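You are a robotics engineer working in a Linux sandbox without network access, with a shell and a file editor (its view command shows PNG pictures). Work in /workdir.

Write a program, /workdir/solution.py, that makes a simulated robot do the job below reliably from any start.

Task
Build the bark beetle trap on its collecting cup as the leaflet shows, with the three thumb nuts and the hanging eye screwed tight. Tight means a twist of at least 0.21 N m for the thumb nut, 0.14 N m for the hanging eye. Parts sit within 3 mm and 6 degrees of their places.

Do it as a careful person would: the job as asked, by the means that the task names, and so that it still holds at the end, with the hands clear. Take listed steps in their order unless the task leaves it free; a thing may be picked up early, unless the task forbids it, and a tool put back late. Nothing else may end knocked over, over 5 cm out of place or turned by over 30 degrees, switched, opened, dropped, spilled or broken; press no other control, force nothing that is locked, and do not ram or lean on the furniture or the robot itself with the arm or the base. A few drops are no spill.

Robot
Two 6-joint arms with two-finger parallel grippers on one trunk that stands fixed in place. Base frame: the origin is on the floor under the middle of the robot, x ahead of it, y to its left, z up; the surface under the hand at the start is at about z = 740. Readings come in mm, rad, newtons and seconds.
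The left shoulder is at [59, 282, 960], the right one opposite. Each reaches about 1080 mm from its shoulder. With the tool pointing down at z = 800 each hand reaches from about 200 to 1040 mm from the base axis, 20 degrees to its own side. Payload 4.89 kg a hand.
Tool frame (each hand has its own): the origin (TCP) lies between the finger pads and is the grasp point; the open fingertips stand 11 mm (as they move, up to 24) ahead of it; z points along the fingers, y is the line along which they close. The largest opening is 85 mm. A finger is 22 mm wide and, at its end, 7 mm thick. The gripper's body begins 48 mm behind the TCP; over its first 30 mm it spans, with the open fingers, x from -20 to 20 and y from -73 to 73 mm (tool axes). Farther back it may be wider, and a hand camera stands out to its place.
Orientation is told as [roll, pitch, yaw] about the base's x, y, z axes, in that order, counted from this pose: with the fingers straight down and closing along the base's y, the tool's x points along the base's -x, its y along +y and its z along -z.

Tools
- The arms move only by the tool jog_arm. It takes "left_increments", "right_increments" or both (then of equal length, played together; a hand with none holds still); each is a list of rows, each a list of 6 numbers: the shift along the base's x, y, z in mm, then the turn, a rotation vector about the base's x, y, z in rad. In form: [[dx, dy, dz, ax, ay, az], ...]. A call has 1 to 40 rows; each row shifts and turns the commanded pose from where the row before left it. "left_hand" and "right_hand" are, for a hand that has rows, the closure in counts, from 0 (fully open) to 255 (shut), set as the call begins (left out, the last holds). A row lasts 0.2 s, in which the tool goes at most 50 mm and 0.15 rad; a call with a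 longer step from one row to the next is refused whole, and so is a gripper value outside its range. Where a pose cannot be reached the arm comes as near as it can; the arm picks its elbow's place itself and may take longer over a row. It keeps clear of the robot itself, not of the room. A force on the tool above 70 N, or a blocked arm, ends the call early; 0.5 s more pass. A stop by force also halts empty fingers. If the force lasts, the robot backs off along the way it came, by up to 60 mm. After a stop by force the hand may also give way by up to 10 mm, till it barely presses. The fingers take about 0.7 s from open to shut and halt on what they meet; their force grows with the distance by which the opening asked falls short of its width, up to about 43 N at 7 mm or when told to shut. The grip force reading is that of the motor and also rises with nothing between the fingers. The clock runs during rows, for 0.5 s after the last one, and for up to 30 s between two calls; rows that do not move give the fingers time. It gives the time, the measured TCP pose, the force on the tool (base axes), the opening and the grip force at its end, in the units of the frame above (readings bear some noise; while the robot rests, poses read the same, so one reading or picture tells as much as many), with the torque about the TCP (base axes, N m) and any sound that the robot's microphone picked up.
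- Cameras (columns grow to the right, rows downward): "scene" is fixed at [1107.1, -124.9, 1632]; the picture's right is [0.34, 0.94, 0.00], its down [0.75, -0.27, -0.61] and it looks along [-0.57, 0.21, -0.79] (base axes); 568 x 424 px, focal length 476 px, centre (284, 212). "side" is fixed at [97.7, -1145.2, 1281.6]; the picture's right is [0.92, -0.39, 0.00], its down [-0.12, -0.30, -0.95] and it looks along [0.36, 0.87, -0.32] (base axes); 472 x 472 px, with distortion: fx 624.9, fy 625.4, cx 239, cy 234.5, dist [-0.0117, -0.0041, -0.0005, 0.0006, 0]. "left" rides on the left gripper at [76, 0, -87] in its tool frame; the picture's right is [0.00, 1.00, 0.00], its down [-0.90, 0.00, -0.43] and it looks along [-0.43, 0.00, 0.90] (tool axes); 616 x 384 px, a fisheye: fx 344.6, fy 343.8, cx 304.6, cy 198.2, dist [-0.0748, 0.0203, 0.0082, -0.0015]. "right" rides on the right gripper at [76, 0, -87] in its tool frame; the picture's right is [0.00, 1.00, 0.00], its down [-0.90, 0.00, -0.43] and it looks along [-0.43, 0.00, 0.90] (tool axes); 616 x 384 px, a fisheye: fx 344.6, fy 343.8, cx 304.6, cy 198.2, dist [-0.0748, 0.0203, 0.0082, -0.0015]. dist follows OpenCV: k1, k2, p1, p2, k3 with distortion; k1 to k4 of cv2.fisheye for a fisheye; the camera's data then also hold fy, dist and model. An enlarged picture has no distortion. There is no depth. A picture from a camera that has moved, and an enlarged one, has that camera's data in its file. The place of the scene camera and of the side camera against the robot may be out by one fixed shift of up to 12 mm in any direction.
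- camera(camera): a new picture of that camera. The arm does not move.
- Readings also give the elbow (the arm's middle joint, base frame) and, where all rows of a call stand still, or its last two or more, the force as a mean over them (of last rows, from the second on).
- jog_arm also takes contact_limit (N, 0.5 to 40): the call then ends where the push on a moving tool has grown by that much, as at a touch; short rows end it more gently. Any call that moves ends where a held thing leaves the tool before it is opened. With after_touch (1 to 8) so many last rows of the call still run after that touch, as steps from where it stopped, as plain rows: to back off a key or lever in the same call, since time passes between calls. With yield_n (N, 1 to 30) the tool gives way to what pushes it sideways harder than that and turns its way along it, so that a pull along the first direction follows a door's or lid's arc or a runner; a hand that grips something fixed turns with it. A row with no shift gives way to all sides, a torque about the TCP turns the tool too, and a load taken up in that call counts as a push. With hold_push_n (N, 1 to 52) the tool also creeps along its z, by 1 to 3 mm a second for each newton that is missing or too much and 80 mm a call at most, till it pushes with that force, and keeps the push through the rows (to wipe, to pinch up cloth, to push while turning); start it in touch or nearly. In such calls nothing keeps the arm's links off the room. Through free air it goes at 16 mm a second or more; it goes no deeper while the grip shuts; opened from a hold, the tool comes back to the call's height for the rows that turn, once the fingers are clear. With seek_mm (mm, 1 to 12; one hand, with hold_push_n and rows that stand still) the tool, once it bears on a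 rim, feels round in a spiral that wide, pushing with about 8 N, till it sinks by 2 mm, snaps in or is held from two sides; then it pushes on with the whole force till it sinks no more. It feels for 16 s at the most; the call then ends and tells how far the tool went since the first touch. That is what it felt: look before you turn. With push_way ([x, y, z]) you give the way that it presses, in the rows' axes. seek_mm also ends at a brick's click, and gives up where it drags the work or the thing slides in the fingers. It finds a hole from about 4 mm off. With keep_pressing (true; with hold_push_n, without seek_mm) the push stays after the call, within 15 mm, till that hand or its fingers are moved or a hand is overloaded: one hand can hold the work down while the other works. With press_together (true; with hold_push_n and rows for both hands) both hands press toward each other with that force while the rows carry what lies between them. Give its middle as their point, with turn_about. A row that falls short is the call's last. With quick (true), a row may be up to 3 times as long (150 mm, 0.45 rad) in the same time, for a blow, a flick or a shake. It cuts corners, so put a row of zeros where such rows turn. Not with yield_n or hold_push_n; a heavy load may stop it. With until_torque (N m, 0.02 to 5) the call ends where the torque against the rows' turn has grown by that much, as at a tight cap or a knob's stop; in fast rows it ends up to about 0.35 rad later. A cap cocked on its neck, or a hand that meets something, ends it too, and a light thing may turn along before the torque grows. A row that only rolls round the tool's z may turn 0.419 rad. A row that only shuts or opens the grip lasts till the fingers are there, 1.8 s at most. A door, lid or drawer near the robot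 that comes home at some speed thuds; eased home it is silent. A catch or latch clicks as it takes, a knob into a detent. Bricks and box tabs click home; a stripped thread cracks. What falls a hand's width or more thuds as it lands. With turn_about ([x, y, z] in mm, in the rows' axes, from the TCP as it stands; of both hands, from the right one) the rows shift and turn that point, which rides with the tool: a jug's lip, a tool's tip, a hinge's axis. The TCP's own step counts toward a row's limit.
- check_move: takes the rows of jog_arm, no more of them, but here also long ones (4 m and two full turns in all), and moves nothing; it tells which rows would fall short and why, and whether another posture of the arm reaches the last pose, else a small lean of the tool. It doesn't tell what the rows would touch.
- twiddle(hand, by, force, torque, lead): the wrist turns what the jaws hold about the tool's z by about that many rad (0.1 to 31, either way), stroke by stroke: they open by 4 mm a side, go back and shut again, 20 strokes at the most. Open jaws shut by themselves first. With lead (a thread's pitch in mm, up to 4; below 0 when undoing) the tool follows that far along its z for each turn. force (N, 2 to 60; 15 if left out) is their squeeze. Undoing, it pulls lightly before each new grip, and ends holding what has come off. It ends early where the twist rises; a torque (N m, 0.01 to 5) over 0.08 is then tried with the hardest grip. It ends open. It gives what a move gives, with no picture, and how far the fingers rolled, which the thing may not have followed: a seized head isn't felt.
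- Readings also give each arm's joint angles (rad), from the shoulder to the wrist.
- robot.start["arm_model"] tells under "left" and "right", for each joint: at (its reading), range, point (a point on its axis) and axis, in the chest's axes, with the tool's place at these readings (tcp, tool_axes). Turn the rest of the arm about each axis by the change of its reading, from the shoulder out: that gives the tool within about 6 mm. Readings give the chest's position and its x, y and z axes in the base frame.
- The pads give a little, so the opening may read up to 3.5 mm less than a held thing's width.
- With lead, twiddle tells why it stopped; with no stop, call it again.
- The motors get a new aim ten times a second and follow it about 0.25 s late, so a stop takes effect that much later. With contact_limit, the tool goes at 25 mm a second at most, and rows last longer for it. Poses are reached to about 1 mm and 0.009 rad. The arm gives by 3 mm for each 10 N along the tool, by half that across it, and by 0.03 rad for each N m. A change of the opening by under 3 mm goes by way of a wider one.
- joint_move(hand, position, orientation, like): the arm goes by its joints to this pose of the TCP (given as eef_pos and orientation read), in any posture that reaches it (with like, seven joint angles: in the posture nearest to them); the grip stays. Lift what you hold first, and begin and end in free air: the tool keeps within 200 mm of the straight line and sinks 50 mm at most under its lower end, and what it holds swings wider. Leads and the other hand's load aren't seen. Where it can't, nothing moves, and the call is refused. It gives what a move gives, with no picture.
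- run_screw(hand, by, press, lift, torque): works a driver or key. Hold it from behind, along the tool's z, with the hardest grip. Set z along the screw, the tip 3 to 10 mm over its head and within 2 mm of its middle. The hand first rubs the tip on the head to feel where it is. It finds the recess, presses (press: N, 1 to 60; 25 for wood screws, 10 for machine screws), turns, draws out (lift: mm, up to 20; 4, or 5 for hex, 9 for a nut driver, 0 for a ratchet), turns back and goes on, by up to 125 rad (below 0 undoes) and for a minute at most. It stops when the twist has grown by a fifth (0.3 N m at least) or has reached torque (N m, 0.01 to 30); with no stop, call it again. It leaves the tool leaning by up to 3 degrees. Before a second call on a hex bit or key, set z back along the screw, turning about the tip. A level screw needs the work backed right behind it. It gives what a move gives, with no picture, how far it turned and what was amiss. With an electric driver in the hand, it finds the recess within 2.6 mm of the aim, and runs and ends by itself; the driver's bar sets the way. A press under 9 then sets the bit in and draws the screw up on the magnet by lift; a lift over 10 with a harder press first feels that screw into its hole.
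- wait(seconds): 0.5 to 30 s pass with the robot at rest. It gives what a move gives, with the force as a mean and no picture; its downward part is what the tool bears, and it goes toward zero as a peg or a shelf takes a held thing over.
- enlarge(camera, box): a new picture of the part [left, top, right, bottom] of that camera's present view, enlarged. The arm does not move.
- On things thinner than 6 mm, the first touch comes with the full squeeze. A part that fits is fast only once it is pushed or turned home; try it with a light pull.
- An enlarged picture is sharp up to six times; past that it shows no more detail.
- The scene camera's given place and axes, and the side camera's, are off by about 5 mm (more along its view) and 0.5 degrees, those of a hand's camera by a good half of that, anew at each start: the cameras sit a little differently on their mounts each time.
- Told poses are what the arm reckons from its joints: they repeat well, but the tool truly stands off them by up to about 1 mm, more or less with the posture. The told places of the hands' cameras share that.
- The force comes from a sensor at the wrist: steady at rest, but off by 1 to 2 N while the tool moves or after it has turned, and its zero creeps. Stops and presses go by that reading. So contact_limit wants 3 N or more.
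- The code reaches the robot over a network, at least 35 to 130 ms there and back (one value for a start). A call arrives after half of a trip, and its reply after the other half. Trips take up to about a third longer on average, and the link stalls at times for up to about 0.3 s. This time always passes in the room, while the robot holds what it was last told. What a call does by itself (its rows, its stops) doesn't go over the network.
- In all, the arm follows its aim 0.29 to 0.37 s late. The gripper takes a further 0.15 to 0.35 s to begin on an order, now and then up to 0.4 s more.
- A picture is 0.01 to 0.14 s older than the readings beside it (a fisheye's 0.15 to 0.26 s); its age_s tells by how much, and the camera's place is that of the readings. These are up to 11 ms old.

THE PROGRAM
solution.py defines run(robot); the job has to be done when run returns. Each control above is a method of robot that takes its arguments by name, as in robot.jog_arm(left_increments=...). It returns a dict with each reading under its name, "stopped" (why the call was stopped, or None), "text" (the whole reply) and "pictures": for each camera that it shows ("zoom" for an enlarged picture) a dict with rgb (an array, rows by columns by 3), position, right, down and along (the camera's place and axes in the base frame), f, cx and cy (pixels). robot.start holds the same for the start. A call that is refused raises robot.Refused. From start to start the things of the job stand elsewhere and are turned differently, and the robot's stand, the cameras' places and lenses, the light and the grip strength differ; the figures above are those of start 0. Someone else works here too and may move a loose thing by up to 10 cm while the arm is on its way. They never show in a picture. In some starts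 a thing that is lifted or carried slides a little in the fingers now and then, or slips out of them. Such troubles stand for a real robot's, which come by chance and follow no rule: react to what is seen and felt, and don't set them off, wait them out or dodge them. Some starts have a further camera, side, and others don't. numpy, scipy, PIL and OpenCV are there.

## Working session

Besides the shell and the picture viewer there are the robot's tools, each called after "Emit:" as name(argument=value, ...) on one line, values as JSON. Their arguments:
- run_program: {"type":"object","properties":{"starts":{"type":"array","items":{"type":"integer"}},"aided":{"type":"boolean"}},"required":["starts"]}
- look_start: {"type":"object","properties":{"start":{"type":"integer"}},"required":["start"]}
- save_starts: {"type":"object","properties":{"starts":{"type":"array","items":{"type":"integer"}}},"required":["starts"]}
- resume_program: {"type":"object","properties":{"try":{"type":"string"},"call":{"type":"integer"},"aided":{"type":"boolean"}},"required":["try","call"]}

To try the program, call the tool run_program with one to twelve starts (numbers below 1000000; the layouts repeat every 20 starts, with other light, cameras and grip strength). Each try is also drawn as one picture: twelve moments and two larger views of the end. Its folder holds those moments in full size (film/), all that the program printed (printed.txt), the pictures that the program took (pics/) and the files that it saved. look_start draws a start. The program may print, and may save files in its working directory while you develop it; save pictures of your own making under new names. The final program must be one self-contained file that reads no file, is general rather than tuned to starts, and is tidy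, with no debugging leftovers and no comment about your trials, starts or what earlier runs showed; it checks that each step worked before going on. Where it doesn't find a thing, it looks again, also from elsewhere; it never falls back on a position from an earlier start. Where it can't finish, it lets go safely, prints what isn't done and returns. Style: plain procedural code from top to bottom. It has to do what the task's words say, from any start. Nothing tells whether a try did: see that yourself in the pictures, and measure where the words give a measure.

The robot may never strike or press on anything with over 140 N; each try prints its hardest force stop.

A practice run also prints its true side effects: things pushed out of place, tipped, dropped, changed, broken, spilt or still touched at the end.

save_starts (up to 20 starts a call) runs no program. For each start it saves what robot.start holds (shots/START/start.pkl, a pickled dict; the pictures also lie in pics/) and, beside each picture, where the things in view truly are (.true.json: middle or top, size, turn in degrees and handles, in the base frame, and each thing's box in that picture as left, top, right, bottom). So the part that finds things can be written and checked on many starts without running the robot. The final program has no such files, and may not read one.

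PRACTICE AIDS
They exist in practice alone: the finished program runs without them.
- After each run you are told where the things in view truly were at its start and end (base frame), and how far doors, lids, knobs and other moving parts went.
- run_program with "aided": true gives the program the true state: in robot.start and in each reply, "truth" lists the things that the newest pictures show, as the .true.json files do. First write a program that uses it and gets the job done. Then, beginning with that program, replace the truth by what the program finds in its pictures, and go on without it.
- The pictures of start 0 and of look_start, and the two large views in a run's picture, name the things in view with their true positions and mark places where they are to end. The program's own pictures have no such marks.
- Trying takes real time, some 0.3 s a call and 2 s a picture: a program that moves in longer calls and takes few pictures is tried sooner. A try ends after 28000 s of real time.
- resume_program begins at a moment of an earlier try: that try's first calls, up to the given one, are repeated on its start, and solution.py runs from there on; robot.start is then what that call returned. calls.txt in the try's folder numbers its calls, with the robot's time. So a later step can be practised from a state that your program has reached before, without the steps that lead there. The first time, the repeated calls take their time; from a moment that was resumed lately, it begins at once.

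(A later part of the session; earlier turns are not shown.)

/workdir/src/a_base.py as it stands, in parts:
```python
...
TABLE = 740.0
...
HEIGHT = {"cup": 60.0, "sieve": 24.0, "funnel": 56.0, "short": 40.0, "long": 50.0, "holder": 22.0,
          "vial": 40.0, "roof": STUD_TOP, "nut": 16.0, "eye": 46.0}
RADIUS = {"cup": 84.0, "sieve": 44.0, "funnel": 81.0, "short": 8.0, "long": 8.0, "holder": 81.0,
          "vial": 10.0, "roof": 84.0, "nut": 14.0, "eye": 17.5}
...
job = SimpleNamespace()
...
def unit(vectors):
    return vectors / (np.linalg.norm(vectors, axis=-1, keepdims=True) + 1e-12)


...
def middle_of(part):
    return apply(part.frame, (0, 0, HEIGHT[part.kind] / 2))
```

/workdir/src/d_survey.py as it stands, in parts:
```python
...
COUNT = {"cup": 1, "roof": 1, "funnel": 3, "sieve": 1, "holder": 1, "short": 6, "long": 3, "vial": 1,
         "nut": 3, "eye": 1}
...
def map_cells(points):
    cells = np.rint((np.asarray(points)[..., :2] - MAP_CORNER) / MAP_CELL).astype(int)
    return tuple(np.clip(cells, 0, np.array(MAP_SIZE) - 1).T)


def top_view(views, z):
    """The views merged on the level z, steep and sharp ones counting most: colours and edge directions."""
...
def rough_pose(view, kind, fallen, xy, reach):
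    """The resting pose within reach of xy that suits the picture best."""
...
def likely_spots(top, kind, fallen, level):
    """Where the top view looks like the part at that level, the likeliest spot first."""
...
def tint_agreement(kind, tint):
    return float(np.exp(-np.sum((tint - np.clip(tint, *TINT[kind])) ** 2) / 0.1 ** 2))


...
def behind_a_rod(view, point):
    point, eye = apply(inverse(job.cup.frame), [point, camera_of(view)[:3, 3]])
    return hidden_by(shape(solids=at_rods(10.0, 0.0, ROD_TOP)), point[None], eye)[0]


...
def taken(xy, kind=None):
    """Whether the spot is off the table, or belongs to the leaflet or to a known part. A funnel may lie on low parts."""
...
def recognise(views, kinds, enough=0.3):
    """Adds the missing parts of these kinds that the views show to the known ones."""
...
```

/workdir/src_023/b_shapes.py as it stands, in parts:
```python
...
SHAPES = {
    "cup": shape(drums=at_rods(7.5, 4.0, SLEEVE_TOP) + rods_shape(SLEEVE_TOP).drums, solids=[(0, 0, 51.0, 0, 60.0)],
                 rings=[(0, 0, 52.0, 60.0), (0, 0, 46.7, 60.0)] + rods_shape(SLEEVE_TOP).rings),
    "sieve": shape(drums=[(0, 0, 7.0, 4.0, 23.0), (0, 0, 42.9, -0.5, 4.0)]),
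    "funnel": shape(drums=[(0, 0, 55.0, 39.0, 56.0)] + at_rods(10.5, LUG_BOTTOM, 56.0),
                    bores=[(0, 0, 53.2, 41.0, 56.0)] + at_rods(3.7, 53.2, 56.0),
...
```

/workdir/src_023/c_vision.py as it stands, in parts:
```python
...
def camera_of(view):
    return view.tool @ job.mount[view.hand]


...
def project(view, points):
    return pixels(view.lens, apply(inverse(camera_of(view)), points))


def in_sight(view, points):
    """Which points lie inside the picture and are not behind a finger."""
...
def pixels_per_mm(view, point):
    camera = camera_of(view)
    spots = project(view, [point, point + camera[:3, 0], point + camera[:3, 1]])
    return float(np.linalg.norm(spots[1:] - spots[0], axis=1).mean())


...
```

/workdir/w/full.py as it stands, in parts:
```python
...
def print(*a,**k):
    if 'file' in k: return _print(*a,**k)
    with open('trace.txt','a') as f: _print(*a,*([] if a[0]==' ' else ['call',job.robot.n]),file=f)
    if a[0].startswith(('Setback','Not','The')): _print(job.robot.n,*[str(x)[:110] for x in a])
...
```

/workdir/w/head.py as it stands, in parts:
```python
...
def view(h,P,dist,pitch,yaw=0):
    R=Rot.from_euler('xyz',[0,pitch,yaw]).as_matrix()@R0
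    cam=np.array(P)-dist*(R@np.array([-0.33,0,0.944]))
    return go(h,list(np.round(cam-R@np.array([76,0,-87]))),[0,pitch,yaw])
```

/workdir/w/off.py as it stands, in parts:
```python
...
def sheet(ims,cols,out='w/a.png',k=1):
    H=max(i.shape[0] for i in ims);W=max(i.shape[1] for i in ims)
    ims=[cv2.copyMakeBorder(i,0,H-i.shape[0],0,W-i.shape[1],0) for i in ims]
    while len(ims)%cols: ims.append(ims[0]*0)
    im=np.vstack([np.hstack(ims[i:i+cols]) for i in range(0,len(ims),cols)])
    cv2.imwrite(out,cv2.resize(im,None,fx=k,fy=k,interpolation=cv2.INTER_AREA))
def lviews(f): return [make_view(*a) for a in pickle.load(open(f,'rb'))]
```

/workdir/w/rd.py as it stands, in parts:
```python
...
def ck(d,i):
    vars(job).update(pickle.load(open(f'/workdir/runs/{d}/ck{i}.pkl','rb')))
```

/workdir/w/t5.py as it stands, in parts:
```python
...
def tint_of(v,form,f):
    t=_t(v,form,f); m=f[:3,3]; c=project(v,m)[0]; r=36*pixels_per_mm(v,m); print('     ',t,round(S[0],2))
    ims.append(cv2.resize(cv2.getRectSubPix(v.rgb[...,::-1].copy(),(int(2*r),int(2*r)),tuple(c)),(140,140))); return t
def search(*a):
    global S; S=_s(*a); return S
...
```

```bash
cd /workdir && cat src/g_handle.py src/h_screw.py
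```

```text
# ---------------------------------------------------------------- measuring the hands, the trap and the parts

def set_cup(frame):
    job.cup.frame = frame
    for part in job.fitted:
        part.frame = frame @ part.seat


def forget(part):
    job.parts = [other for other in job.parts if other is not part]
    job.last_seen[part.kind] = middle_of(part)


def search_trap(top):
    """Looks round the trap's last place for its topmost funnel or its roof."""
    views, last = views_round(job.last_seen["cup"]), job.cup.frame
    level = PLATE if top.kind == "roof" else HEIGHT[top.kind]
    shifts = likely_spots(top_view(views, top.frame[2, 3] + level), top.kind, False, level) - last[:2, 3]
    guesses = [guess for shift in shifts[np.linalg.norm(shifts, axis=1) < 150][:2]
               for guess in spins(pose((*shift, 0)) @ last @ yawed(-THIRD / 2), 0.03, THIRD)]
    if guesses:
        set_cup(max((search(view, trap_shape(), guesses, 5.0) for view in views[::2]), key=lambda option: option[0])[1])
        job.parts.append(job.cup)


def find_cup():
    covers = [part for part in job.fitted if part.kind in ("funnel", "roof")]
    if not covers:
        look_for(["cup"])
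    elif missing(["cup"]):
        search_trap(covers[-1])
    if missing(["cup"]):
        raise Setback("the cup is nowhere to be seen")
    set_cup(job.cup.frame)


def over_cup(hand):
    return within_reach(hand, tool_pose((*job.cup.frame[:2, 3], TRAVEL_Z)))


def locate(hand, part, reach):
    """Measures a resting part from where the hand is; gives the view and the part's pose."""
    kind = part.kind
    view = look(hand, apply(part.frame, SKINS[kind]), reach + 10 * (not stands(part)))
    enough = max(0.35, {"eye": 0.65, "cup": 0.45}.get(kind, 0.55) - 0.06 * times_in_vain(part))
    for fallen in (not stands(part), stands(part)):
        freedom = (1.5, 1.5, 2, 0.02, 0.02, 0.03 if kind in LARGE else 0.2 if kind == "nut" else 0.1)
        if fallen and kind not in ROLLING:
            freedom = (3, 3, 4, 0.08, 0.08, 0.08)
        if fallen and kind in LARGE and not stands(part):
            frame = search(view, SHAPES[kind], [part.frame], reach, 2.0)[1]
        else:
            frame = rough_pose(view, kind, fallen, middle_of(part)[:2], reach)
        pivot = pose(apply(frame, (0, 0, GRIP[kind][1] * fallen)))
        frame, agreeing = fit(view, CLOSE_SHAPES[kind], frame, freedom, pivot=pivot)
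        its_colour = kind in (*LARGE, "nut") or tint_agreement(kind, tint_of(view, SHAPES[kind], frame)) > 0.1
        if agreeing > enough and its_colour:
            return view, frame
    forget(part)
    job.not_there.append(part)
    raise Setback(f"the {NAME[kind]} is not where it was")


def calibrate(hand):
    """Rolls the wrist over the cup, to find how the camera sits on the hand and how the torque sensor drifts."""
    find_cup()
    above = over_cup(hand)
    rolls, torques, matches = np.linspace(-2.85, 2.85, 9), [], []
    for index, roll in enumerate(rolls):
        travel(hand, above @ yawed(roll - arm_posture(hand, above).roll), opening=85)
        torques.append(job.reading[hand + "_moment"][2])
        if index % 3 == 1:
            view, frame = locate(hand, job.cup, 10)
            matches.append(match_edges(view, SHAPES["cup"], frame, 0.5))
    told = job.mount[hand]

    def errors(values, span):
        job.mount[hand] = stepped(told, values[:6] * (4, 4, 4, 0.01, 0.01, 1e-4))
        job.cup.frame = stepped(at_height(frame, TABLE), values[6:] * (9, 9, 0.1, 0.02, 0.02, 0.1))
        return np.r_[2 * weighed(matches, job.cup.frame, span), values]

    values = np.zeros(12)
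    for span in (8.0, 2.0, 0.5):
        values = least_squares(errors, values, args=(span,), method="lm").x
    errors(values, span)
    if min(agreement([match], job.cup.frame) for match in matches) < 0.3:
        job.mount[hand] = told
        raise Setback("the pictures of the cup do not agree")
    job.drift[hand] = np.polyfit(rolls, torques, 3)


def holds(part):
    return max(1.0, part.width - 5.0) < job.reading[part.hand + "_opening"] < part.width + 4.0


def measure_hold(part):
    """Measures how the part sits in the fingers; tells whether it was seen there."""
    tool = tool_now(part.hand)
    view = look(part.hand, apply(tool @ part.hold, SKINS[part.kind]), 14)
    spin = {"funnel": 0.08, "nut": 0.2, "holder": 0.05}.get(part.kind, 0.03)
    freedoms, margin = ((1, 0.5, 2, 0.02, 0.03, spin), (3, 0.5, 4, 0.04, 0.12, 2 * spin)), 0.06
    if part.kind == "eye":
        # The fingers hide most of the eye, and keep it square.
        freedoms, margin = ((1, 0.2, 1, 0.005, 0.01, 0.01), (3, 0.2, 4, 0.005, 0.1, 0.01)), 0.12
    pivot = tool @ up(fingertip(view.opening) - 6)
    (frame, agreeing), slid = (fit(view, CLOSE_SHAPES[part.kind], tool @ part.hold, freedom, pivot=pivot)
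                               for freedom in freedoms)
    if slid[1] > agreeing + margin:
        frame, agreeing = slid
    if agreeing > 0.35:
        part.hold = inverse(tool) @ frame
    return agreeing > 0.35 and holds(part)


def measure_trap(hand, seat=np.eye(4)):
    """Measures the trap, and finely the rod ends or the stud over the seat; tells whether it was seen at its place."""
    screens = [(SHAPES[job.held.kind], tool_now(hand) @ job.held.hold)] if job.held else []
    view = look(hand, apply(job.cup.frame, SKINS["cup"]), 10)
    upright = at_height(levelled(job.cup.frame), TABLE - 0.7)
    (frame, agreeing), pushed = (fit(view, trap_shape(), upright, (shift, shift, 0.3, 0.002, 0.002, turn), screens)
                                 for shift, turn in ((2, 0.02), (8, 0.12)))
    if pushed[1] > agreeing + 0.02:
        frame, agreeing = pushed
    if agreeing < 0.33:
        return False
    on_stud, on_one_rod = seat[2, 3] > ROD_TOP, np.hypot(*seat[:2, 3]) > 1
    places = [seat[:2, 3]] if on_stud or on_one_rod else ROD_XY
    top = seat[2, 3] - THREAD["eye"] + STUD_TOP - BOSS_TOP if on_stud else ROD_TOP
    if len(places) == 1:
        view = look(hand, apply(frame, at_rods(top - 10, places=places)), 20)
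    screens += [(SHAPES[part.kind], frame @ part.seat) for part in job.fitted[-7:]]
    set_cup(fit(view, rods_shape(top - 60, places, top), frame, (0.5, 0.5, 0.1, 1e-4, 1e-4, 0.003), screens, near=True)[0])
    return True


def find_trap(hand):
    """Measures the trap from above, and looks for it if it is not at its place."""
    for _ in range(2):
        find_cup()
        travel(hand, over_cup(hand), opening=85)
        if measure_trap(hand):
            return
        forget(job.cup)
    raise Setback("the trap is not where it was")


def seated_part(hand, kind, seat):
    """Looks whether such a part rests in the seat, and gives it if so."""
    frame = job.cup.frame @ seat
    view = look(hand, apply(frame, SKINS[kind]), 10)
    if kind == "eye":
        frame = search(view, SHAPES[kind], spins(frame, 0.1, np.pi), 6.0)[1]
    freedom = (1.5, 1.5, 3, 0.02, 0.02, 0.2) if kind in THREAD else (1, 1, 2, 0.02, 0.02, 0.01)
    seen, agreeing = fit(view, CLOSE_SHAPES[kind], frame, freedom, [(rods_shape(SLEEVE_TOP), job.cup.frame)])
    # Deep in the cup, the sieve's height shows only roughly.
    at_its_height = -4.5 - THREAD.get(kind, 0.0) < (seen - frame)[2, 3] < (10.0 if kind == "sieve" else 4.5)
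    if agreeing > 0.5 and at_its_height and lean_of(seen) < 0.1:
        return SimpleNamespace(kind=kind, hand=hand, seat=seat, frame=seen)
    return None


# ---------------------------------------------------------------- picking and placing

# Where a part is aimed, along and across the camera's view, one try after the other.
AIMS = ((0, 0), (0, 0), (1.3, 0), (-1.3, 0), (0, 1.3), (0, -1.3), (2.6, 0), (-2.6, 0))


def aim_for(hand, tool):
    """The commanded pose that should bring the readings to this pose."""
    return stepped(tool, np.clip(step_between(tool_now(hand), job.aim[hand]), -1.5, 1.5) * (1, 1, 1, 0, 0, 0))


def grasp(plan):
    """Looks at the part from close by, lowers the fingers round it and shuts them."""
    hand, part = plan.hand, plan.part
    width, lay = width_in(part.kind, plan.grip), lies(part)
    tool = best_pickup(hand, part, plan.grip, near_obstacles(part.frame, part))[1]
    travel(hand, hover_pose(part, tool), opening=85)
    part.frame = locate(hand, part, 14)[1]
    cost, tool, frame = best_pickup(hand, part, plan.grip, near_obstacles(part.frame, part))
    if cost == np.inf or lies(part) != lay:
        raise Setback(f"the {NAME[part.kind]} needs another grip")
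    go = travel if np.linalg.norm(step_between(job.aim[hand], tool)[3:]) > 0.25 else move
    before = drawn_back(tool, run_up(part))
    go(hand, at_height(before, job.aim[hand][2, 3]), opening=width + FINGER_ROOM)
    move(hand, aim_for(hand, before))
    if not feel_towards(hand, aim_for(hand, tool), 5.0, 4.0):
        touched = tool_now(hand)
        move(hand, drawn_back(touched, 1.5))
        if touched[2, 3] > tool[2, 3] + 2:
            if part.kind in SMALL:
                tips = [(0, side * (width / 2 + 9), fingertip(width)) for side in (-1, 1)]
                job.fixtures = np.vstack([job.fixtures, apply(touched, tips)])
            raise Setback(f"the hand met something beside the {NAME[part.kind]}")
    part.hand, part.width, part.frame, part.hold = hand, width, frame, inverse(tool_now(hand)) @ frame
    part.hold[1, 3] = inverse(plan.grip)[1, 3]
    set_fingers(hand, 0)
    if not holds(part):
        set_fingers(hand, width + FINGER_ROOM)
        raise Setback(f"the fingers did not shut on the {NAME[part.kind]}")
    forget(part)
    job.held = part


def release():
    part, job.held = job.held, None
    job.last_seen[part.kind] = (tool_now(part.hand) @ part.hold)[:3, 3]
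    set_fingers(part.hand, part.width + FINGER_ROOM)
    rise(part.hand)


def delivery_of_held(target):
    return best_delivery(job.held.hand, job.held, target, inverse(job.held.hold), near_obstacles(target))


def set_down(place):
    """Stands the held part on a free place."""
    part, hand = job.held, job.held.hand
    place = delivery_of_held(place)[1]
    spot = np.zeros(MAP_SIZE, bool)
    spot[map_cells(place[:3, 3])] = True
    job.bare &= ~grown(spot, 20)
    travel(hand, up(60) @ place @ inverse(part.hold))
    measure_hold(part)
    if feel_towards(hand, up(6) @ place @ inverse(part.hold), 4.0):
        feel_towards(hand, up(-4) @ place @ inverse(part.hold), 3.0, 1.5)
    still_held = holds(part)
    release()
    if still_held:
        part.frame = place
        job.parts.append(part)


def shift_aside(part, onward):
    """Stands a part on a bare spot from which an upright hand can take it on to the onward pose.
    One that cannot be stood up from where it lies is laid where it can."""
    places = free_places(part.kind, onward)
    stages = [(place, onward) for place in places]
    if lies(part):
        stages += [(lying, place) for place in places[:5]
                   for lying in resting_poses(part.kind, True, place[:2, 3], place[2, 3], np.pi / 4)]
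    for place, following in stages:
        plan = plan_transfer(part, place)
        if plan.cost < np.inf and plan_transfer(SimpleNamespace(kind=part.kind, frame=place), following, [0.0]).cost < 5:
            grasp(plan)
            return set_down(place)
    forget(part)
    job.not_there.append(part)
    raise Setback(f"neither hand can take the {NAME[part.kind]} from where it is")


def bring_cup_near():
    """Slides the cup by its wall to where the hands can work on it, if it stands too far away."""
    place, in_the_way = handy_cup_place()
    if apart(place, job.cup.frame) < 5:
        return
    for part in in_the_way:
        shift_aside(part, place @ up(ROD_TOP + 20))
    plan = plan_transfer(job.cup, place, [0.0])
    if plan.cost == np.inf:
        return
    grasp(plan)
    job.parts.append(job.cup)
    start = job.aim[plan.hand]
    for shift in ((0, 0), (place - job.cup.frame)[:2, 3]):
        feel_towards(plan.hand, pose((*shift, 1.5)) @ start, 15.0)
    set_cup(pose((*(job.aim[plan.hand] - start)[:2, 3], 0)) @ job.cup.frame)
    release()
    find_trap(plan.hand)


def lead_in(part, seat, mouth):
    """Lines the held part up over its seat and feels it past the mouth; gives its seat as it is turned and aimed."""
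    hand, kind = part.hand, part.kind
    clear = max(mouth, ROD_TOP) + 4
    back = {"funnel": 50, "nut": 16, "eye": 16, "short": 10, "long": 10}.get(kind, 0)
    holes = at_rods(0.0) if SYMMETRY.get(kind) == THIRD else [(0, 0, 0)]

    def tool_for(aim, z):
        return job.cup.frame @ at_height(aim, z) @ inverse(part.hold)

    for along, across in AIMS:
        ahead = unit(tool_for(seat, clear)[:3, 0] * (1, 1, 0))
        viewpoint = within_reach(hand, pose(-back * ahead) @ tool_for(seat, clear + 10))
        (move if apart(job.aim[hand], viewpoint) < back + 5 else travel)(hand, viewpoint)
        if not measure_hold(part):
            raise Setback(f"the {NAME[kind]} is not in the fingers as it was")
        if kind != "roof" and not measure_trap(hand, seat):
            raise Setback("the trap is not where it was")
        aim = pose(job.cup.frame[:3, :3].T @ (along * ahead + across * np.cross((0, 0, 1), ahead))) @ seat
        move(hand, aim_for(hand, tool_for(aim, clear + 6 * (mouth < ROD_TOP))), 25)
        if mouth >= ROD_TOP or feel_towards(hand, aim_for(hand, tool_for(aim, mouth + 4)), 5.0):
            feel_towards(hand, aim_for(hand, tool_for(aim, mouth - (13 if kind in THREAD else 9))), 4.0, 2.0)
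        if len(holes) > 1:
            measure_hold(part)
        depth = mouth - apply(inverse(job.cup.frame) @ tool_now(hand) @ part.hold, holes)[:, 2].max()
        if depth > (2.5 if kind == "eye" else 4.0):
            return aim
        print(f"The {NAME[kind]} did not go on; lining it up again.")
        move(hand, at_height(job.aim[hand], viewpoint[2, 3]), 15)
    raise Setback(f"the {NAME[kind]} does not go on")


def put(seat):
    """Brings the held part to its seat and gives it; a nut or the eye is only started on its thread."""
    part, hand, kind = job.held, job.held.hand, job.held.kind
    cost, frame, height = delivery_of_held(job.cup.frame @ seat)
    if cost == np.inf:
        raise Setback(f"the {NAME[kind]} cannot be brought to its seat with this grip")
    seat = inverse(job.cup.frame) @ frame
    mouths = {"sieve": HEIGHT["cup"], "vial": seat[2, 3] + 18, "funnel": ROD_TOP - LUG_BOTTOM, "eye": seat[2, 3] + 7}
    aim = lead_in(part, seat, mouths.get(kind, ROD_TOP))
    if kind in THREAD:
        angle = min(1.5, 2.85 - wrist_roll(hand))
        rows = rows_to(hand, job.aim[hand] @ part.hold @ yawed(-angle) @ inverse(part.hold), 5.0)
        play(hand, rows, until_torque=0.12 + drift_ahead(hand, angle).max())
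    else:
        feel_towards(hand, aim_for(hand, job.cup.frame @ up(height + 1.5) @ aim @ inverse(part.hold)), 5.0)
    release()
    part = seated_part(hand, kind, seat)
    if not part:
        raise Setback(f"the {NAME[kind]} is not seen in its seat")
    return part


def fetch(kind, seat):
    """Fetches a part of this kind and puts it in the seat, unless one is there already; gives the part."""
    if missing([kind]):
        hand = nearer_hand((job.cup.frame @ seat)[:3, 3])
        find_trap(hand)
        part = seated_part(hand, kind, seat)
        if part:
            return part
    if kind == "sieve":
        look_for(COUNT)
        bring_cup_near()
    if kind == "roof":
        for part in job.parts:
            if part.kind in THREAD and apart(part.frame, job.cup.frame) < 125:
                shift_aside(part, job.cup.frame @ up(ROD_TOP + 20))
    for _ in range(3):
        look_for([kind])
        target = job.cup.frame @ seat
        parts = sorted((part for part in job.parts if part.kind == kind),
                       key=lambda part: apart(part.frame, job.cup.frame) + 1000 * lies(part))
        if not parts:
            raise Setback(f"no {NAME[kind]} is to be seen")
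        best = SimpleNamespace(cost=np.inf)
        for part in parts:
            if best.cost > 4 and not (kind in THREAD and lies(part)):
                plan = plan_transfer(part, target, [0.0] if kind in THREAD else UPRIGHT_TILTS)
                best = min(best, plan, key=lambda option: option.cost)
        if best.cost < np.inf:
            if kind == "roof":
                find_trap(best.hand)  # Once in the hand, the roof hides the trap.
            grasp(best)
            return put(seat)
        shift_aside(parts[0], target)
    raise Setback(f"no {NAME[kind]} can be brought to its seat")


# ---------------------------------------------------------------- screwing

# The turn after which the fingers fit the part again, and the opening with which they pass round it.
PERIOD = {"nut": np.pi / 6, "eye": np.pi}
PASSING = {"nut": 42.0, "eye": 52.0}
# How far the hand bears down as it turns. On the eye this keeps the trap from spinning on the table.
BEARING = {"nut": 0.7, "eye": 1.8}
FAST_ROLL = 0.41


def roll(hand, angle, step, opening=None, sink=0.0, **options):
    """Sets the fingers, sinks and rolls the wrist; tells whether it got to the end."""
    count = int(abs(angle) / step) + 1
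    rows = [REST] * (opening is not None) + [[0, 0, -sink, 0, 0, 0]] * (sink > 0)
    return play(hand, rows + [[0, 0, 0, *(job.aim[hand][:3, 2] * angle / count).tolist()]] * count, opening, **options)


def centre_on(part):
    """Measures the nut or the eye between the open fingers and centres the upright hand on it."""
    hand = part.hand
    part.frame[:3, :3] = levelled(job.aim[hand] @ DOWN)[:3, :3]
    view = look(hand, apply(part.frame, SKINS[part.kind]), 14)
    for shift in (1.5, 6.0):
        frame, agreeing = fit(view, CLOSE_SHAPES[part.kind], part.frame, (shift, shift, 2, 0.01, 0.01, 0.2))
        if agreeing > 0.5:
            part.frame[:3, 3] = frame[:3, 3]
            if not feel_towards(hand, aim_for(hand, part.frame @ grips(part, 0.0)[0])):
                raise Setback(f"the fingers met something beside the {NAME[part.kind]}")
            return
    raise Setback(f"the {NAME[part.kind]} is not seen on its thread")


def stroke(part, near_seat):
    """Turns the part as far as the wrist goes; tells whether it has become snug on the way.
    Near the seat it goes in pieces, so that the sensor's drift cannot hide the rising twist."""
    hand, kind = part.hand, part.kind
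    angle, zero = 2.9 - wrist_roll(hand), twist_felt(hand)
    pieces = 1 + near_seat * int(np.ptp(drift_ahead(hand, angle)) / 0.04)
    step = FAST_ROLL if kind == "nut" and not near_seat else 0.22
    for piece in range(pieces):
        grip = (None, 0.0) if piece else (GRIP[kind][0] - 3.5, BEARING[kind])
        limit = (0.1 if near_seat else 0.13) + drift_ahead(hand, angle / pieces).max()
        if not roll(hand, angle / pieces, step, *grip, until_torque=limit) or twist_felt(hand) > zero + 0.1:
            return True
    return False


def tighten(part):
    """Turns in small steps with the hardest grip; tells whether the twist has risen safely over the tight one."""
    hand, kind = part.hand, part.kind
    zero = twist_felt(hand)
    roll(hand, 0.02, 0.1, 0, BEARING[kind] * (1.5 if kind == "eye" else 0.5))
    twists = []
    while len(twists) < 4 or max(twists) > 0.06 and len(twists) < 20:
        roll(hand, 0.045, 0.1)
        twists.append(twist_felt(hand) - zero)
        if sum(twist > 1.1 * TIGHT[kind] for twist in twists) > (1 if twists[-1] > 1.35 * TIGHT[kind] else 4):
            print(f"The {NAME[kind]} is tight at {max(twists):.2f} N m.")
            return True
    return False


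def screw_down(part, seat):
    """Runs a nut or the eye down its thread, stroke by stroke, and tightens it."""
    kind, part.frame = part.kind, levelled(part.frame)
    ways = {hand: best_pickup(hand, part, grips(part, 0.0)[0], job.fixtures) for hand in HANDS}
    hand = part.hand = min(HANDS, key=lambda hand: min(ways[hand][0], 100) + 50 * (hand != part.hand))
    travel(hand, up(HEIGHT[kind] - GRIP[kind][1] + 4) @ ways[hand][1], opening=PASSING[kind])
    snug, heights = False, [np.inf] * 5
    for _ in range(24):
        roll(hand, -PERIOD[kind] * int((wrist_roll(hand) + 2.95) / PERIOD[kind]), FAST_ROLL, PASSING[kind])
        centre_on(part)
        heights.append((part.frame - job.cup.frame @ seat)[2, 3])
        near_seat = heights[-1] < 2.2
        if near_seat and (snug or heights[-1] > heights[-3] - 0.3):
            if tighten(part):
                part.seat = seat
                set_fingers(hand, PASSING[kind])
                return rise(hand)
            snug, heights = False, [np.inf] * 5
        elif heights[-1] > heights[-5] - 0.5:
            break
        else:
            snug = stroke(part, near_seat)
    raise Setback(f"the {NAME[kind]} does not run down its thread")


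# ---------------------------------------------------------------- the whole job

def leaflet_steps():
    """The parts in the leaflet's order, each with its seat in the cup's frame."""
    steps, level = [("sieve", up(7.5))], SLEEVE_TOP
    for kind in ("funnel", "short", "funnel", "short", "funnel", "holder", "long", "roof", "nut"):
        if kind in LARGE:
            steps.append((kind, up(level - LUG_BOTTOM * (kind == "funnel"))))
        else:
            steps += [(kind, pose((x, y, level))) for x, y in ROD_XY]
        if kind == "holder":
            steps.append(("vial", up(level + PLATE)))
        if kind == "nut":
            steps.append(("eye", up(level - PLATE + BOSS_TOP)))
        level += PLATE if kind in LARGE else HEIGHT[kind]
    return steps


def take_stock():
    """Maps the table, sets the hands' cameras right on the cup and finds the parts."""
    views = survey_views()
    map_table(views)
    recognise(views, ["cup"])
    for hand in HANDS:
        persist(calibrate, hand)
    map_table(views)
    recognise(views, COUNT)


def install(kind, seat):
    part = fetch(kind, up(THREAD.get(kind, 0.0)) @ seat)
    if kind in THREAD:
        screw_down(part, seat)
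    job.fitted.append(part)
    print(f"Fitted: {NAME[kind]}.")


def free_hands():
    """Puts down what is still held, lets go of what is gripped and lifts both hands clear."""
    part = job.held
    if part and part is not job.cup and job.reading[part.hand + "_opening"] > 1.0:
        places = [part.frame] * stands(part) + free_places(part.kind, job.cup.frame)
        set_down(next((place for place in places if delivery_of_held(place)[0] < np.inf), part.frame))
    elif part:
        release()
    for hand in HANDS:
        if job.reading[hand + "_grasp_force"] > 3:
            set_fingers(hand, job.reading[hand + "_opening"] + FINGER_ROOM)
        rise(hand)


def persist(action, *arguments):
    """Does the action; after a setback it frees the hands, looks at the trap afresh and begins again."""
    for attempt in range(8):
        try:
            if attempt:
                free_hands()
            if attempt and action is install:
                find_trap(nearer_hand(job.cup.frame[:3, 3]))
            return action(*arguments)
        except (Setback, job.robot.Refused) as setback:
            print(f"Setback: {setback}.")
    raise GiveUp()


def withdraw():
    free_hands()
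    for hand in HANDS:
        park(hand)


def run(robot):
    begin(robot)
    steps = leaflet_steps()
    try:
        persist(take_stock)
        for kind, seat in steps:
            persist(install, kind, seat)
        print("The trap is built.")
    except GiveUp:
        print("Not done: " + ", ".join(NAME[kind] for kind, _ in steps[len(job.fitted):]) + ".")
    try:
        persist(withdraw)
    except GiveUp:
        print("The hands could not be drawn back.")
```

```bash
cd /workdir && ls; ls runs | tail -14; cat w/off.py w/det2.py w/det3.py w/spy.py w/full.py w/rd.py; ls runs/*024*85* | head -50
```

```text
__pycache__
pics
runs
shots
solution.py
src
src_023
src_old
start0
w
023_start75
023_start78
024_start81
024_start82
024_start83
024_start84
024_start85
024_start88
024_start89
024_start93
024_start94
024_start96
024_start97
024_start98
import sys,glob,json,time; sys.path.insert(0,'/workdir/w')
from lib import load
exec(''.join(open(f).read() for f in sorted(glob.glob('/workdir/src/[a-y]_*.py'))))
np.set_printoptions(precision=2,suppress=True,linewidth=200)
MOUNT=np.eye(4); MOUNT[:3]=np.array([[0,1,0],[-.9025,0,-.4306],[-.4306,0,.9025],[76.3,0,-86.8]]).T
job.mount={h:MOUNT.copy() for h in HANDS}
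def lview(f,hand=None,opening=85):
    p=load(f); hand=hand or f.split('_')[-1]
    v=make_view(p,hand,np.eye(4),opening); v.tool=v.told@inverse(MOUNT); return v
ALLT=json.load(open('/workdir/w/allt.json'))
import pickle
job.base={'left':np.array([60,420,960.]),'right':np.array([60,-420,960.])}
def draw(v,items,k=1,spacing=2.5):
    im=cv2.resize(v.rgb[...,::-1],None,fx=k,fy=k,interpolation=cv2.INTER_CUBIC)
    for form,f in items:
        for s in edges_in_view(v,form,f,spacing)[1]: cv2.circle(im,tuple(int(round(16*((x+.5)*k-.5))) for x in s),12,(0,0,255),-1,cv2.LINE_AA,4)
    return im
def sheet(ims,cols,out='w/a.png',k=1):
    H=max(i.shape[0] for i in ims);W=max(i.shape[1] for i in ims)
    ims=[cv2.copyMakeBorder(i,0,H-i.shape[0],0,W-i.shape[1],0) for i in ims]
    while len(ims)%cols: ims.append(ims[0]*0)
    im=np.vstack([np.hstack(ims[i:i+cols]) for i in range(0,len(ims),cols)])
    cv2.imwrite(out,cv2.resize(im,None,fx=k,fy=k,interpolation=cv2.INTER_AREA))
def lviews(f): return [make_view(*a) for a in pickle.load(open(f,'rb'))]
exec(open('/workdir/w/off.py').read())
_j=judge
def judge(*a):
    C.append(_j(*a)); return C[-1]
for d in sys.argv[1:]:
    t0=time.time(); C=[]
    views=lviews((glob.glob(d+'/survey.pkl')+sorted(glob.glob(d+'/views*.pkl')))[0]); job.last_seen={}; job.parts=[]; job.fitted=[]; job.not_there=[]; job.cup=None
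    map_table(views); recognise(views,list(COUNT))
    pickle.dump((vars(job),C,np.uint8(top_view(views,760).colour),time.time()-t0),open(d+'/found.pkl','wb'))
import resource; print(resource.getrusage(0).ru_maxrss)
exec(open('/workdir/w/off.py').read())
import re; exec(open('/workdir/w/eyes.py').read())
ims=[]
for d in sys.argv[2:]:
    s=int(re.search(r'start(\d+)',d)[1])%20
    J,cands,im,dt=pickle.load(open(d+'/found.pkl','rb')); vars(job).update(J); parts=job.parts
    o=f'{s} {dt:.0f}s'
    for kind in COUNT:
        P=[p for p in parts if p.kind==kind]
        o+=f' {kind[:3]}'
        if len(P)<COUNT[kind]: o+=' MISSING'
        if P: o+=f' {min(c.score for c in P):.2f}'[0:]
        for c in P:
            m=middle_of(c)
            t=min(ALLT[str(s)],key=lambda t:np.linalg.norm(t['centre'][:2]-m[:2])); dd=np.linalg.norm(t['centre'][:2]-m[:2])
            ok=kind in t['name'] and dd<(25 if kind in LARGE else 8) if any(kind in t['name'] for t in ALLT[str(s)]) else dd>15 if kind!='eye' else np.linalg.norm(m[:2]-EYE[s])<10
            o+='L'*lies(c)+('' if ok else f' WRONG({m[0]:.0f},{m[1]:.0f})')
        C=sorted([c for c in cands if c.kind==kind and all(apart(c.frame,p.frame)>15 for p in P)],key=lambda c:-c.score)
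        if C and C[0].score>.3: o+=f'/{C[0].score:.2f}'
    print(o.replace('0.','.'))
    im=im[...,::-1].copy()
    im[cv2.Canny(np.uint8(job.trays)*255,50,100)>0]=(255,0,255); im[cv2.Canny(np.uint8(job.table)*255,50,100)>0]=(255,255,0); im[cv2.Canny(np.uint8(job.bare)*255,50,100)>0]=(0,255,0); leaflet=job.fixtures[-18*31:]
    if len(leaflet): cv2.line(im,*[tuple(int(x) for x in map_cells(leaflet[i])[::-1]) for i in(0,30)],(0,0,255),2)
    im=im[::-1,::-1].copy()
    for p in parts:
        r,c=map_cells(middle_of(p)); cv2.putText(im,p.kind[:3],(int(MAP_SIZE[1]-c+12),int(MAP_SIZE[0]-r)),0,.55,(0,255,255) if p.kind!='eye' else (0,0,255),1+(p.kind=='eye'))
    im=im[40:-20,380:-30].copy(); cv2.putText(im,str(s),(5,30),0,1,(0,255,0),2)
    ims.append(im)
sheet(ims,5,k=float(sys.argv[1]))
import pickle, time, traceback
np.set_printoptions(precision=2,suppress=True,linewidth=200)
class Spy:
    def __init__(s,r): s.r=r; s.start=r.start; s.Refused=r.Refused; s.n=0; s.f=open('log.txt','w')
    def __getattr__(s,name):
        def call(**k):
            s.n+=1
            o=getattr(s.r,name)(**k)
            h=k.get('hand') or k.get('camera') or ('left' if 'left_increments' in k else 'right')
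            kk={a:((len(b),np.sum(b,0).round(2).tolist()) if a.endswith('increments') else b) for a,b in k.items()}
            txt=' '.join(l for l in o['text'].split('\n') if not l.startswith(('left_','right_','chest','time')))
            print(s.n,name,kk,'->',*([o.get('time')]+[o.get(h+'_'+q) for q in('eef_pos','orientation','ft_force','moment','opening')] if name not in('camera','enlarge') else []),txt[:400] if name not in('camera','enlarge') else '',file=s.f,flush=True)
            return o
        return call
def keep(views,name):
    pickle.dump([(v.lens,v.hand,v.tool,v.opening) for v in views],open(name+'.pkl','wb'))
_fit=fit; NF=[0]
def fit(views,form,frame,freedom,screens=(),pivot=None,near=False):
    r=_fit(views,form,frame,freedom,screens,pivot,near); NF[0]+=1
    who=traceback.extract_stack()[-2].name; v=views
    name=f'fit{job.robot.n:03d}_{NF[0]:03d}_{who}'
    P=pose(frame[:3,3]) if pivot is None else pivot
    print(' ',name,f'{r[1]:.2f}',step_between(np.eye(4),inverse(P)@r[0]@inverse(frame)@P)*(1,1,1,1e3,1e3,1e3))
    pickle.dump(((v.lens,v.hand,v.tool,v.opening),form,frame,freedom,screens,pivot,dict(job.mount),r),open(name+'.pkl','wb'))
    return r
def checkpoint(i):
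    print('checkpoint',i,'call',job.robot.n,'t',job.reading['time'],'cpu',round(time.process_time()))
    d={k:v for k,v in vars(job).items() if k not in('robot','candidates','lens','reading')}
    d['lens']={h:dict(job.lens[h],rgb=job.lens[h]['rgb'][...,:0]) for h in HANDS}; d['step']=i; d['calls']=job.robot.n
    d['reading']={k:v for k,v in job.reading.items() if k!='pictures'}
    pickle.dump(d,open(f'ck{i}.pkl','wb'))
def restore(robot,text):
    import zlib,base64
    vars(job).update(pickle.loads(zlib.decompress(base64.b64decode(text)))); job.robot=Spy(robot); job.robot.n=job.calls
CK=None
CK=None
_begin,_install,_stock,_steps,_screw,_persist,_survey,_recognise=begin,install,take_stock,leaflet_steps,screw_down,persist,survey_views,recognise
_print=print; T0=time.time()
def print(*a,**k):
    if 'file' in k: return _print(*a,**k)
    with open('trace.txt','a') as f: _print(*a,*([] if a[0]==' ' else ['call',job.robot.n]),file=f)
    if a[0].startswith(('Setback','Not','The')): _print(job.robot.n,*[str(x)[:110] for x in a])
def begin(robot):
    restore(robot,CK) if CK else _begin(Spy(robot))
def take_stock():
    if not CK: _stock(); print('drift',job.drift)
def install(kind,seat):
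    print('install',kind,'real',round(time.time()-T0)); _install(kind,seat)
NSTEP=[0]
def persist(action,*a):
    if action is install:
        NSTEP[0]+=1
        if NSTEP[0]<=len(job.fitted): return
        checkpoint(len(job.fitted))
    return _persist(action,*a)
def recognise(views,kinds,*a):
    keep(views,f'views{job.robot.n:03d}'); old=list(job.parts); checkpoint(f'r{job.robot.n:03d}'); _recognise(views,kinds,*a)
    print('found',*[f'{p.kind}{f"~{lean_of(p.frame):.2f}"*(not stands(p))}({middle_of(p)[0]:.0f},{middle_of(p)[1]:.0f}){p.score:.2f}' for p in job.parts if not any(p is o for o in old)])
exec(open('/workdir/w/off.py').read())
import re,ast
def readlog(d):
    out=[]
    for l in open('/workdir/runs/'+d+'/log.txt'):
        m=re.match(r'(\d+) (\w+) (\{.*?\}) -> ?(.*)',l); i=int(m[1])
        if m[2] in('camera','enlarge'): continue
        k=ast.literal_eval(m[3]); h='left' if 'left_increments' in k or k.get('hand')=='left' else 'right'
        q=re.match(r'(\S+) (\[.*?\]) (\[.*?\]) (\[.*?\]) (\[.*?\]) (\S+) ?(.*)',m[4]); P,O,F,M=[np.array(ast.literal_eval(q[j])) for j in(2,3,4,5)]
        T=pose(P,Rotation.from_euler('xyz',O).as_rotvec())@DOWN
        out.append(SimpleNamespace(i=i,h=h,k=k,T=T,F=F,M=M,o=float(q[6]),t=float(q[1]),txt=q[7],roll=arm_posture(h,T).roll))
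    return out
def ck(d,i):
    vars(job).update(pickle.load(open(f'/workdir/runs/{d}/ck{i}.pkl','rb')))
calls.txt
ck0.pkl
ck1.pkl
ck10.pkl
ck11.pkl
ck12.pkl
ck13.pkl
ck14.pkl
ck15.pkl
ck16.pkl
ck17.pkl
ck18.pkl
ck19.pkl
ck2.pkl
ck3.pkl
ck4.pkl
ck5.pkl
ck6.pkl
ck7.pkl
ck8.pkl
ck9.pkl
ckr038.pkl
ckr064.pkl
ckr103.pkl
ckr318.pkl
ckr549.pkl
ckr585.pkl
ckr596.pkl
ckr632.pkl
ckr647.pkl
ckr683.pkl
ckr705.pkl
ckr741.pkl
film
film.png
fit042_001_locate.pkl
fit046_002_locate.pkl
fit050_003_locate.pkl
fit055_004_locate.pkl
fit059_005_locate.pkl
fit063_006_locate.pkl
fit067_007_locate.pkl
fit078_008_<genexpr>.pkl
fit078_009_<genexpr>.pkl
fit078_010_measure_trap.pkl
fit081_011_locate.pkl
fit088_012_<genexpr>.pkl
fit088_013_<genexpr>.pkl
fit088_014_measure_trap.pkl
fit091_015_locate.pkl
```

```bash
cd /workdir && grep -v '^ ' runs/024_start85/trace.txt | grep -v checkpoint | cut -c1-400; cat > w/t7.py <<'E'
exec(open('/workdir/w/rd.py').read())
ck('024_start85','r064'); views=lviews('runs/024_start85/views064.pkl')
_j=judge; C=[]
def judge(*a):
    C.append(_j(*a)); return C[-1]
print(job.leaflet, [taken(np.array(x)) for x in [(864,0.),(885,50.)]])
recognise(views,COUNT)
print([(middle_of(c)[:2].round(),round(c.score,2)) for c in C if c.kind=='nut'])
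c=_j(views,'nut',False,np.array([864,0.])); print(c.score,c.frame[:3,3])
top=top_view(views,TABLE+20)
print(likely_spots(top,'nut',False,20)[:30].round().tolist())
im=np.uint8(top.colour)[...,::-1].copy()
im[cv2.Canny(np.uint8(job.trays)*255,50,100)>0]=(255,0,255); im[cv2.Canny(np.uint8(job.table)*255,50,100)>0]=(255,255,0)
leaflet=job.fixtures[-18*31:]
cv2.line(im,*[tuple(int(x) for x in map_cells(leaflet[i])[::-1]) for i in(0,30)],(0,0,255),1)
cv2.imwrite('w/a.png',im[::-1,::-1])
E
python3 w/t7.py
```

```text
found cup(683,-33)0.59 call 38
found holder(613,-193)0.76 funnel(609,228)0.73 funnel(622,400)0.70 funnel(777,204)0.69 roof(792,371)0.66 sieve(607,-343)0.65 long(885,50)0.86 long(692,-433)0.78 long(513,-228)0.78 nut(795,-91)0.75 short(859,-376)0.73 short(812,12)0.72 nut(568,-429)0.72 vial(536,-73)0.71 short(710,-301)0.69 short(536,45)0.68 short(516,-169)0.63 short~1.57(518,-346)0.60 nut(813,624)0.35 eye(840,-442)0.58 call 64
drift {'left': array([-0.  , -0.  ,  0.06,  0.06]), 'right': array([-0.  ,  0.  ,  0.06, -0.03])} call 64
install sieve real 224 call 64
Setback: the hand met something beside the drain sieve. call 85
install sieve real 289 call 88
Setback: the drain sieve is not where it was. call 91
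install sieve real 304 call 94
found sieve(608,-314)0.68 call 103
Fitted: drain sieve. call 123
install funnel real 351 call 123
Fitted: funnel. call 144
install short real 398 call 144
Fitted: short spacer. call 163
install short real 433 call 163
Fitted: short spacer. call 182
install short real 464 call 182
Fitted: short spacer. call 202
install funnel real 499 call 202
Fitted: funnel. call 223
install short real 540 call 223
Fitted: short spacer. call 243
install short real 575 call 243
Fitted: short spacer. call 262
install short real 611 call 262
Fitted: short spacer. call 281
install funnel real 647 call 281
Fitted: funnel. call 302
install holder real 697 call 302
Setback: the lure holder is not where it was. call 306
install holder real 713 call 309
found holder(613,-193)0.61 call 318
Fitted: lure holder. call 337
install vial real 778 call 337
Fitted: lure vial. call 356
install long real 828 call 356
Fitted: long spacer. call 376
install long real 884 call 376
Fitted: long spacer. call 396
install long real 940 call 396
The long spacer did not go on; lining it up again. call 411
Fitted: long spacer. call 422
install roof real 996 call 422
Fitted: roof. call 443
install nut real 1043 call 443
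The thumb nut is tight at 0.29 N m. call 531
Fitted: thumb nut. call 533
install nut real 1936 call 533
Setback: the thumb nut is not where it was. call 537
install nut real 1951 call 540
found call 549
found eye(841,-441)0.53 call 585
Setback: no thumb nut is to be seen. call 585
install nut real 2023 call 587
found call 596
found nut(795,-90)0.65 nut(828,583)0.32 eye(839,-442)0.61 call 632
Setback: the thumb nut is not where it was. call 635
install nut real 2100 call 638
found call 647
found nut(864,-0)0.43 eye(840,-442)0.57 call 683
found call 705
found nut(530,80)0.73 nut(795,-91)0.68 eye(840,-443)0.61 call 741
The thumb nut is tight at 0.40 N m. call 848
Fitted: thumb nut. call 850
install nut real 2641 call 850
The thumb nut is tight at 0.30 N m. call 939
Fitted: thumb nut. call 941
install eye real 2983 call 941
The hanging eye is tight at 0.25 N m. call 999
Fitted: hanging eye. call 1001
The trap is built. call 1001
[[   1.     -0.      0.    901.88]
 [   0.      1.      0.   -263.12]
 [   0.      0.      1.    740.  ]
 [   0.      0.      0.      1.  ]] [False, False]
[(array([795., -91.]), np.float64(0.75)), (array([ 568., -429.]), np.float64(0.72)), (array([862.,  -2.]), np.float64(0.31)), (array([ 839., -444.]), np.float64(0.01)), (array([ 680., -291.]), np.float64(0.0)), (array([ 851., -381.]), np.float64(0.21)), (array([845., 625.]), np.float64(0.27)), (array([820., 650.]), np.float64(0.11)), (array([903., 592.]), np.float64(0.32)), (array([806., 595.]), np.float64(0.31)), (array([832., 600.]), np.float64(0.24)), (array([ 513., -173.]), np.float64(0.29)), (array([813., 624.]), np.float64(0.35)), (array([1033.,  112.]), np.float64(0.0)), (array([1016.,  336.]), np.float64(0.0)), (array([533., -74.]), np.float64(0.26)), (array([867., 600.]), np.float64(0.08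)), (array([ 784., -139.]), np.float64(0.0)), (array([ 784., -282.]), np.float64(0.0)), (array([ 783., -326.]), np.float64(0.0)), (array([ 869., -378.]), np.float64(0.2)), (array([1023.,   78.]), np.float64(0.0)), (array([805., -16.]), np.float64(0.09))]
0.09382120985436287 [862.19  -1.33 740.  ]
[[794.0, -91.0], [568.0, -429.0], [860.0, -1.0], [624.0, 400.0], [610.0, 228.0], [779.0, 204.0], [611.0, -194.0], [619.0, 326.0], [781.0, 134.0], [838.0, -444.0], [679.0, -292.0], [604.0, 160.0], [579.0, -132.0], [799.0, 371.0], [960.0, -86.0], [842.0, -379.0], [991.0, -144.0], [579.0, -256.0], [686.0, 435.0], [838.0, 620.0], [858.0, 366.0], [819.0, 646.0], [1044.0, -88.0], [901.0, 590.0], [936.0, -329.0], [561.0, 445.0], [1044.0, -432.0], [926.0, -326.0], [805.0, 591.0], [681.0, -190.0]]
```

View /workdir/w/a.png

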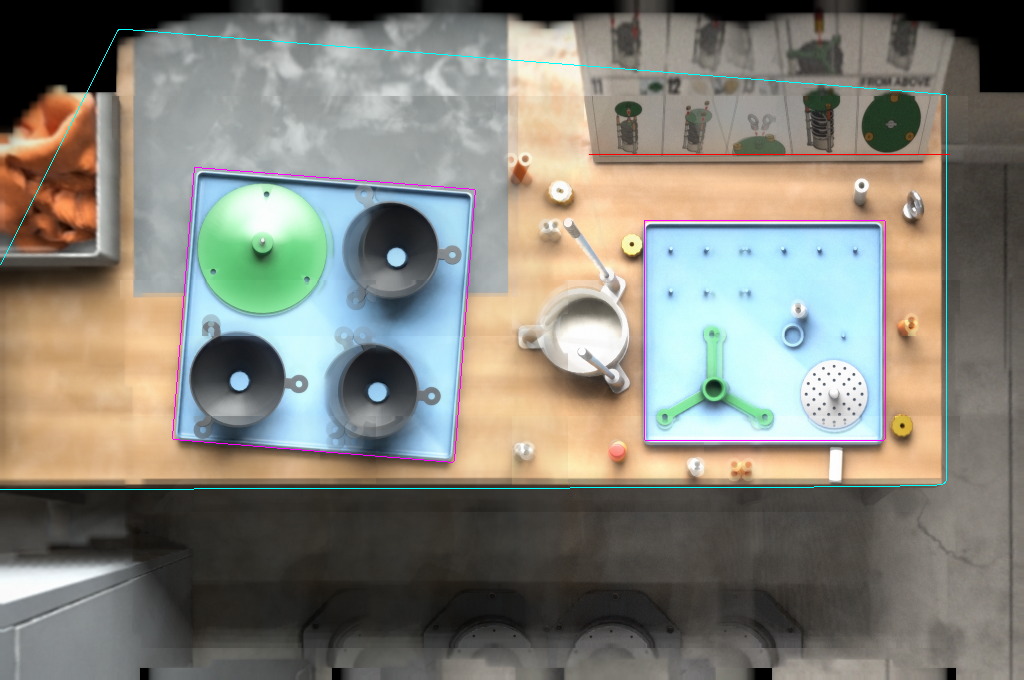

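```bash
cd /workdir && cat > w/t8.py <<'E'
exec(open('/workdir/w/rd.py').read())
ck('024_start85','r064'); views=lviews('runs/024_start85/views064.pkl')
ims=[]
for xy in [(862,-2),(813,624),(903,592),(513,-173)]:
    kind='nut'
    middle = np.array([*xy, TABLE + HEIGHT[kind] / 2])
    around = middle + min(RADIUS[kind] + 8, 55) * np.array([(1, 0, 0), (-1, 0, 0), (0, 1, 0), (0, -1, 0)])
    def weight(view):
        return unit(camera_of(view)[:3, 3] - middle)[2] ** 5 * view.lens["f"] ** 1.5
    V = [view for view in sorted(views, key=weight, reverse=True)[:14] if in_sight(view, around).all() and not behind_a_rod(view, middle)]
    f=rough_pose(V[0],kind,False,xy,10.)
    for v in (V*6)[:6]:
        s,fr=search(v,SHAPES[kind],[f],4.); t=tint_of(v,SHAPES[kind],fr)
        print(xy,round(weight(v)),round(s,2),t,round(tint_agreement(kind,t),2))
        c=project(v,middle)[0]; r=int(35*pixels_per_mm(v,middle))
        ims.append(cv2.resize(cv2.getRectSubPix(v.rgb[...,::-1].copy(),(2*r,2*r),tuple(c)),(180,180),interpolation=cv2.INTER_CUBIC))
sheet(ims,6)
E
python3 w/t8.py
```

```text
(862, -2) 13182 0.75 [1.   1.   0.93] 0.04
(862, -2) 11987 0.71 [1.   0.94 0.79] 0.85
(862, -2) 3767 0.73 [1.   0.99 0.93] 0.05
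(862, -2) 3432 0.77 [1.   0.96 0.79] 0.86
(862, -2) 2571 0.59 [1.   0.91 0.84] 0.45
(862, -2) 2388 0.69 [1.   0.91 0.8 ] 0.76
(813, 624) 2572 0.38 [1.   0.56 0.36] 0.72
(813, 624) 674 0.22 [1.   0.68 0.49] 1.0
(813, 624) 641 0.26 [1.   0.79 0.73] 1.0
(813, 624) 2572 0.38 [1.   0.56 0.36] 0.72
(813, 624) 674 0.22 [1.   0.68 0.49] 1.0
(813, 624) 641 0.26 [1.   0.79 0.73] 1.0
(903, 592) 2212 0.39 [1.   0.58 0.33] 0.83
(903, 592) 674 0.1 [0.98 1.   0.98] 0.01
(903, 592) 2212 0.39 [1.   0.58 0.33] 0.83
(903, 592) 674 0.1 [0.98 1.   0.98] 0.01
(903, 592) 2212 0.39 [1.   0.58 0.33] 0.83
(903, 592) 674 0.1 [0.98 1.   0.98] 0.01
(513, -173) 19621 0.27 [1.   0.84 0.68] 1.0
(513, -173) 19588 0.39 [1.   0.84 0.67] 1.0
(513, -173) 5617 0.15 [1.   0.8  0.64] 1.0
(513, -173) 5569 0.43 [1.   0.89 0.81] 0.69
(513, -173) 4137 0.26 [1.   0.82 0.65] 1.0
(513, -173) 4082 0.21 [1.   0.76 0.59] 1.0
```

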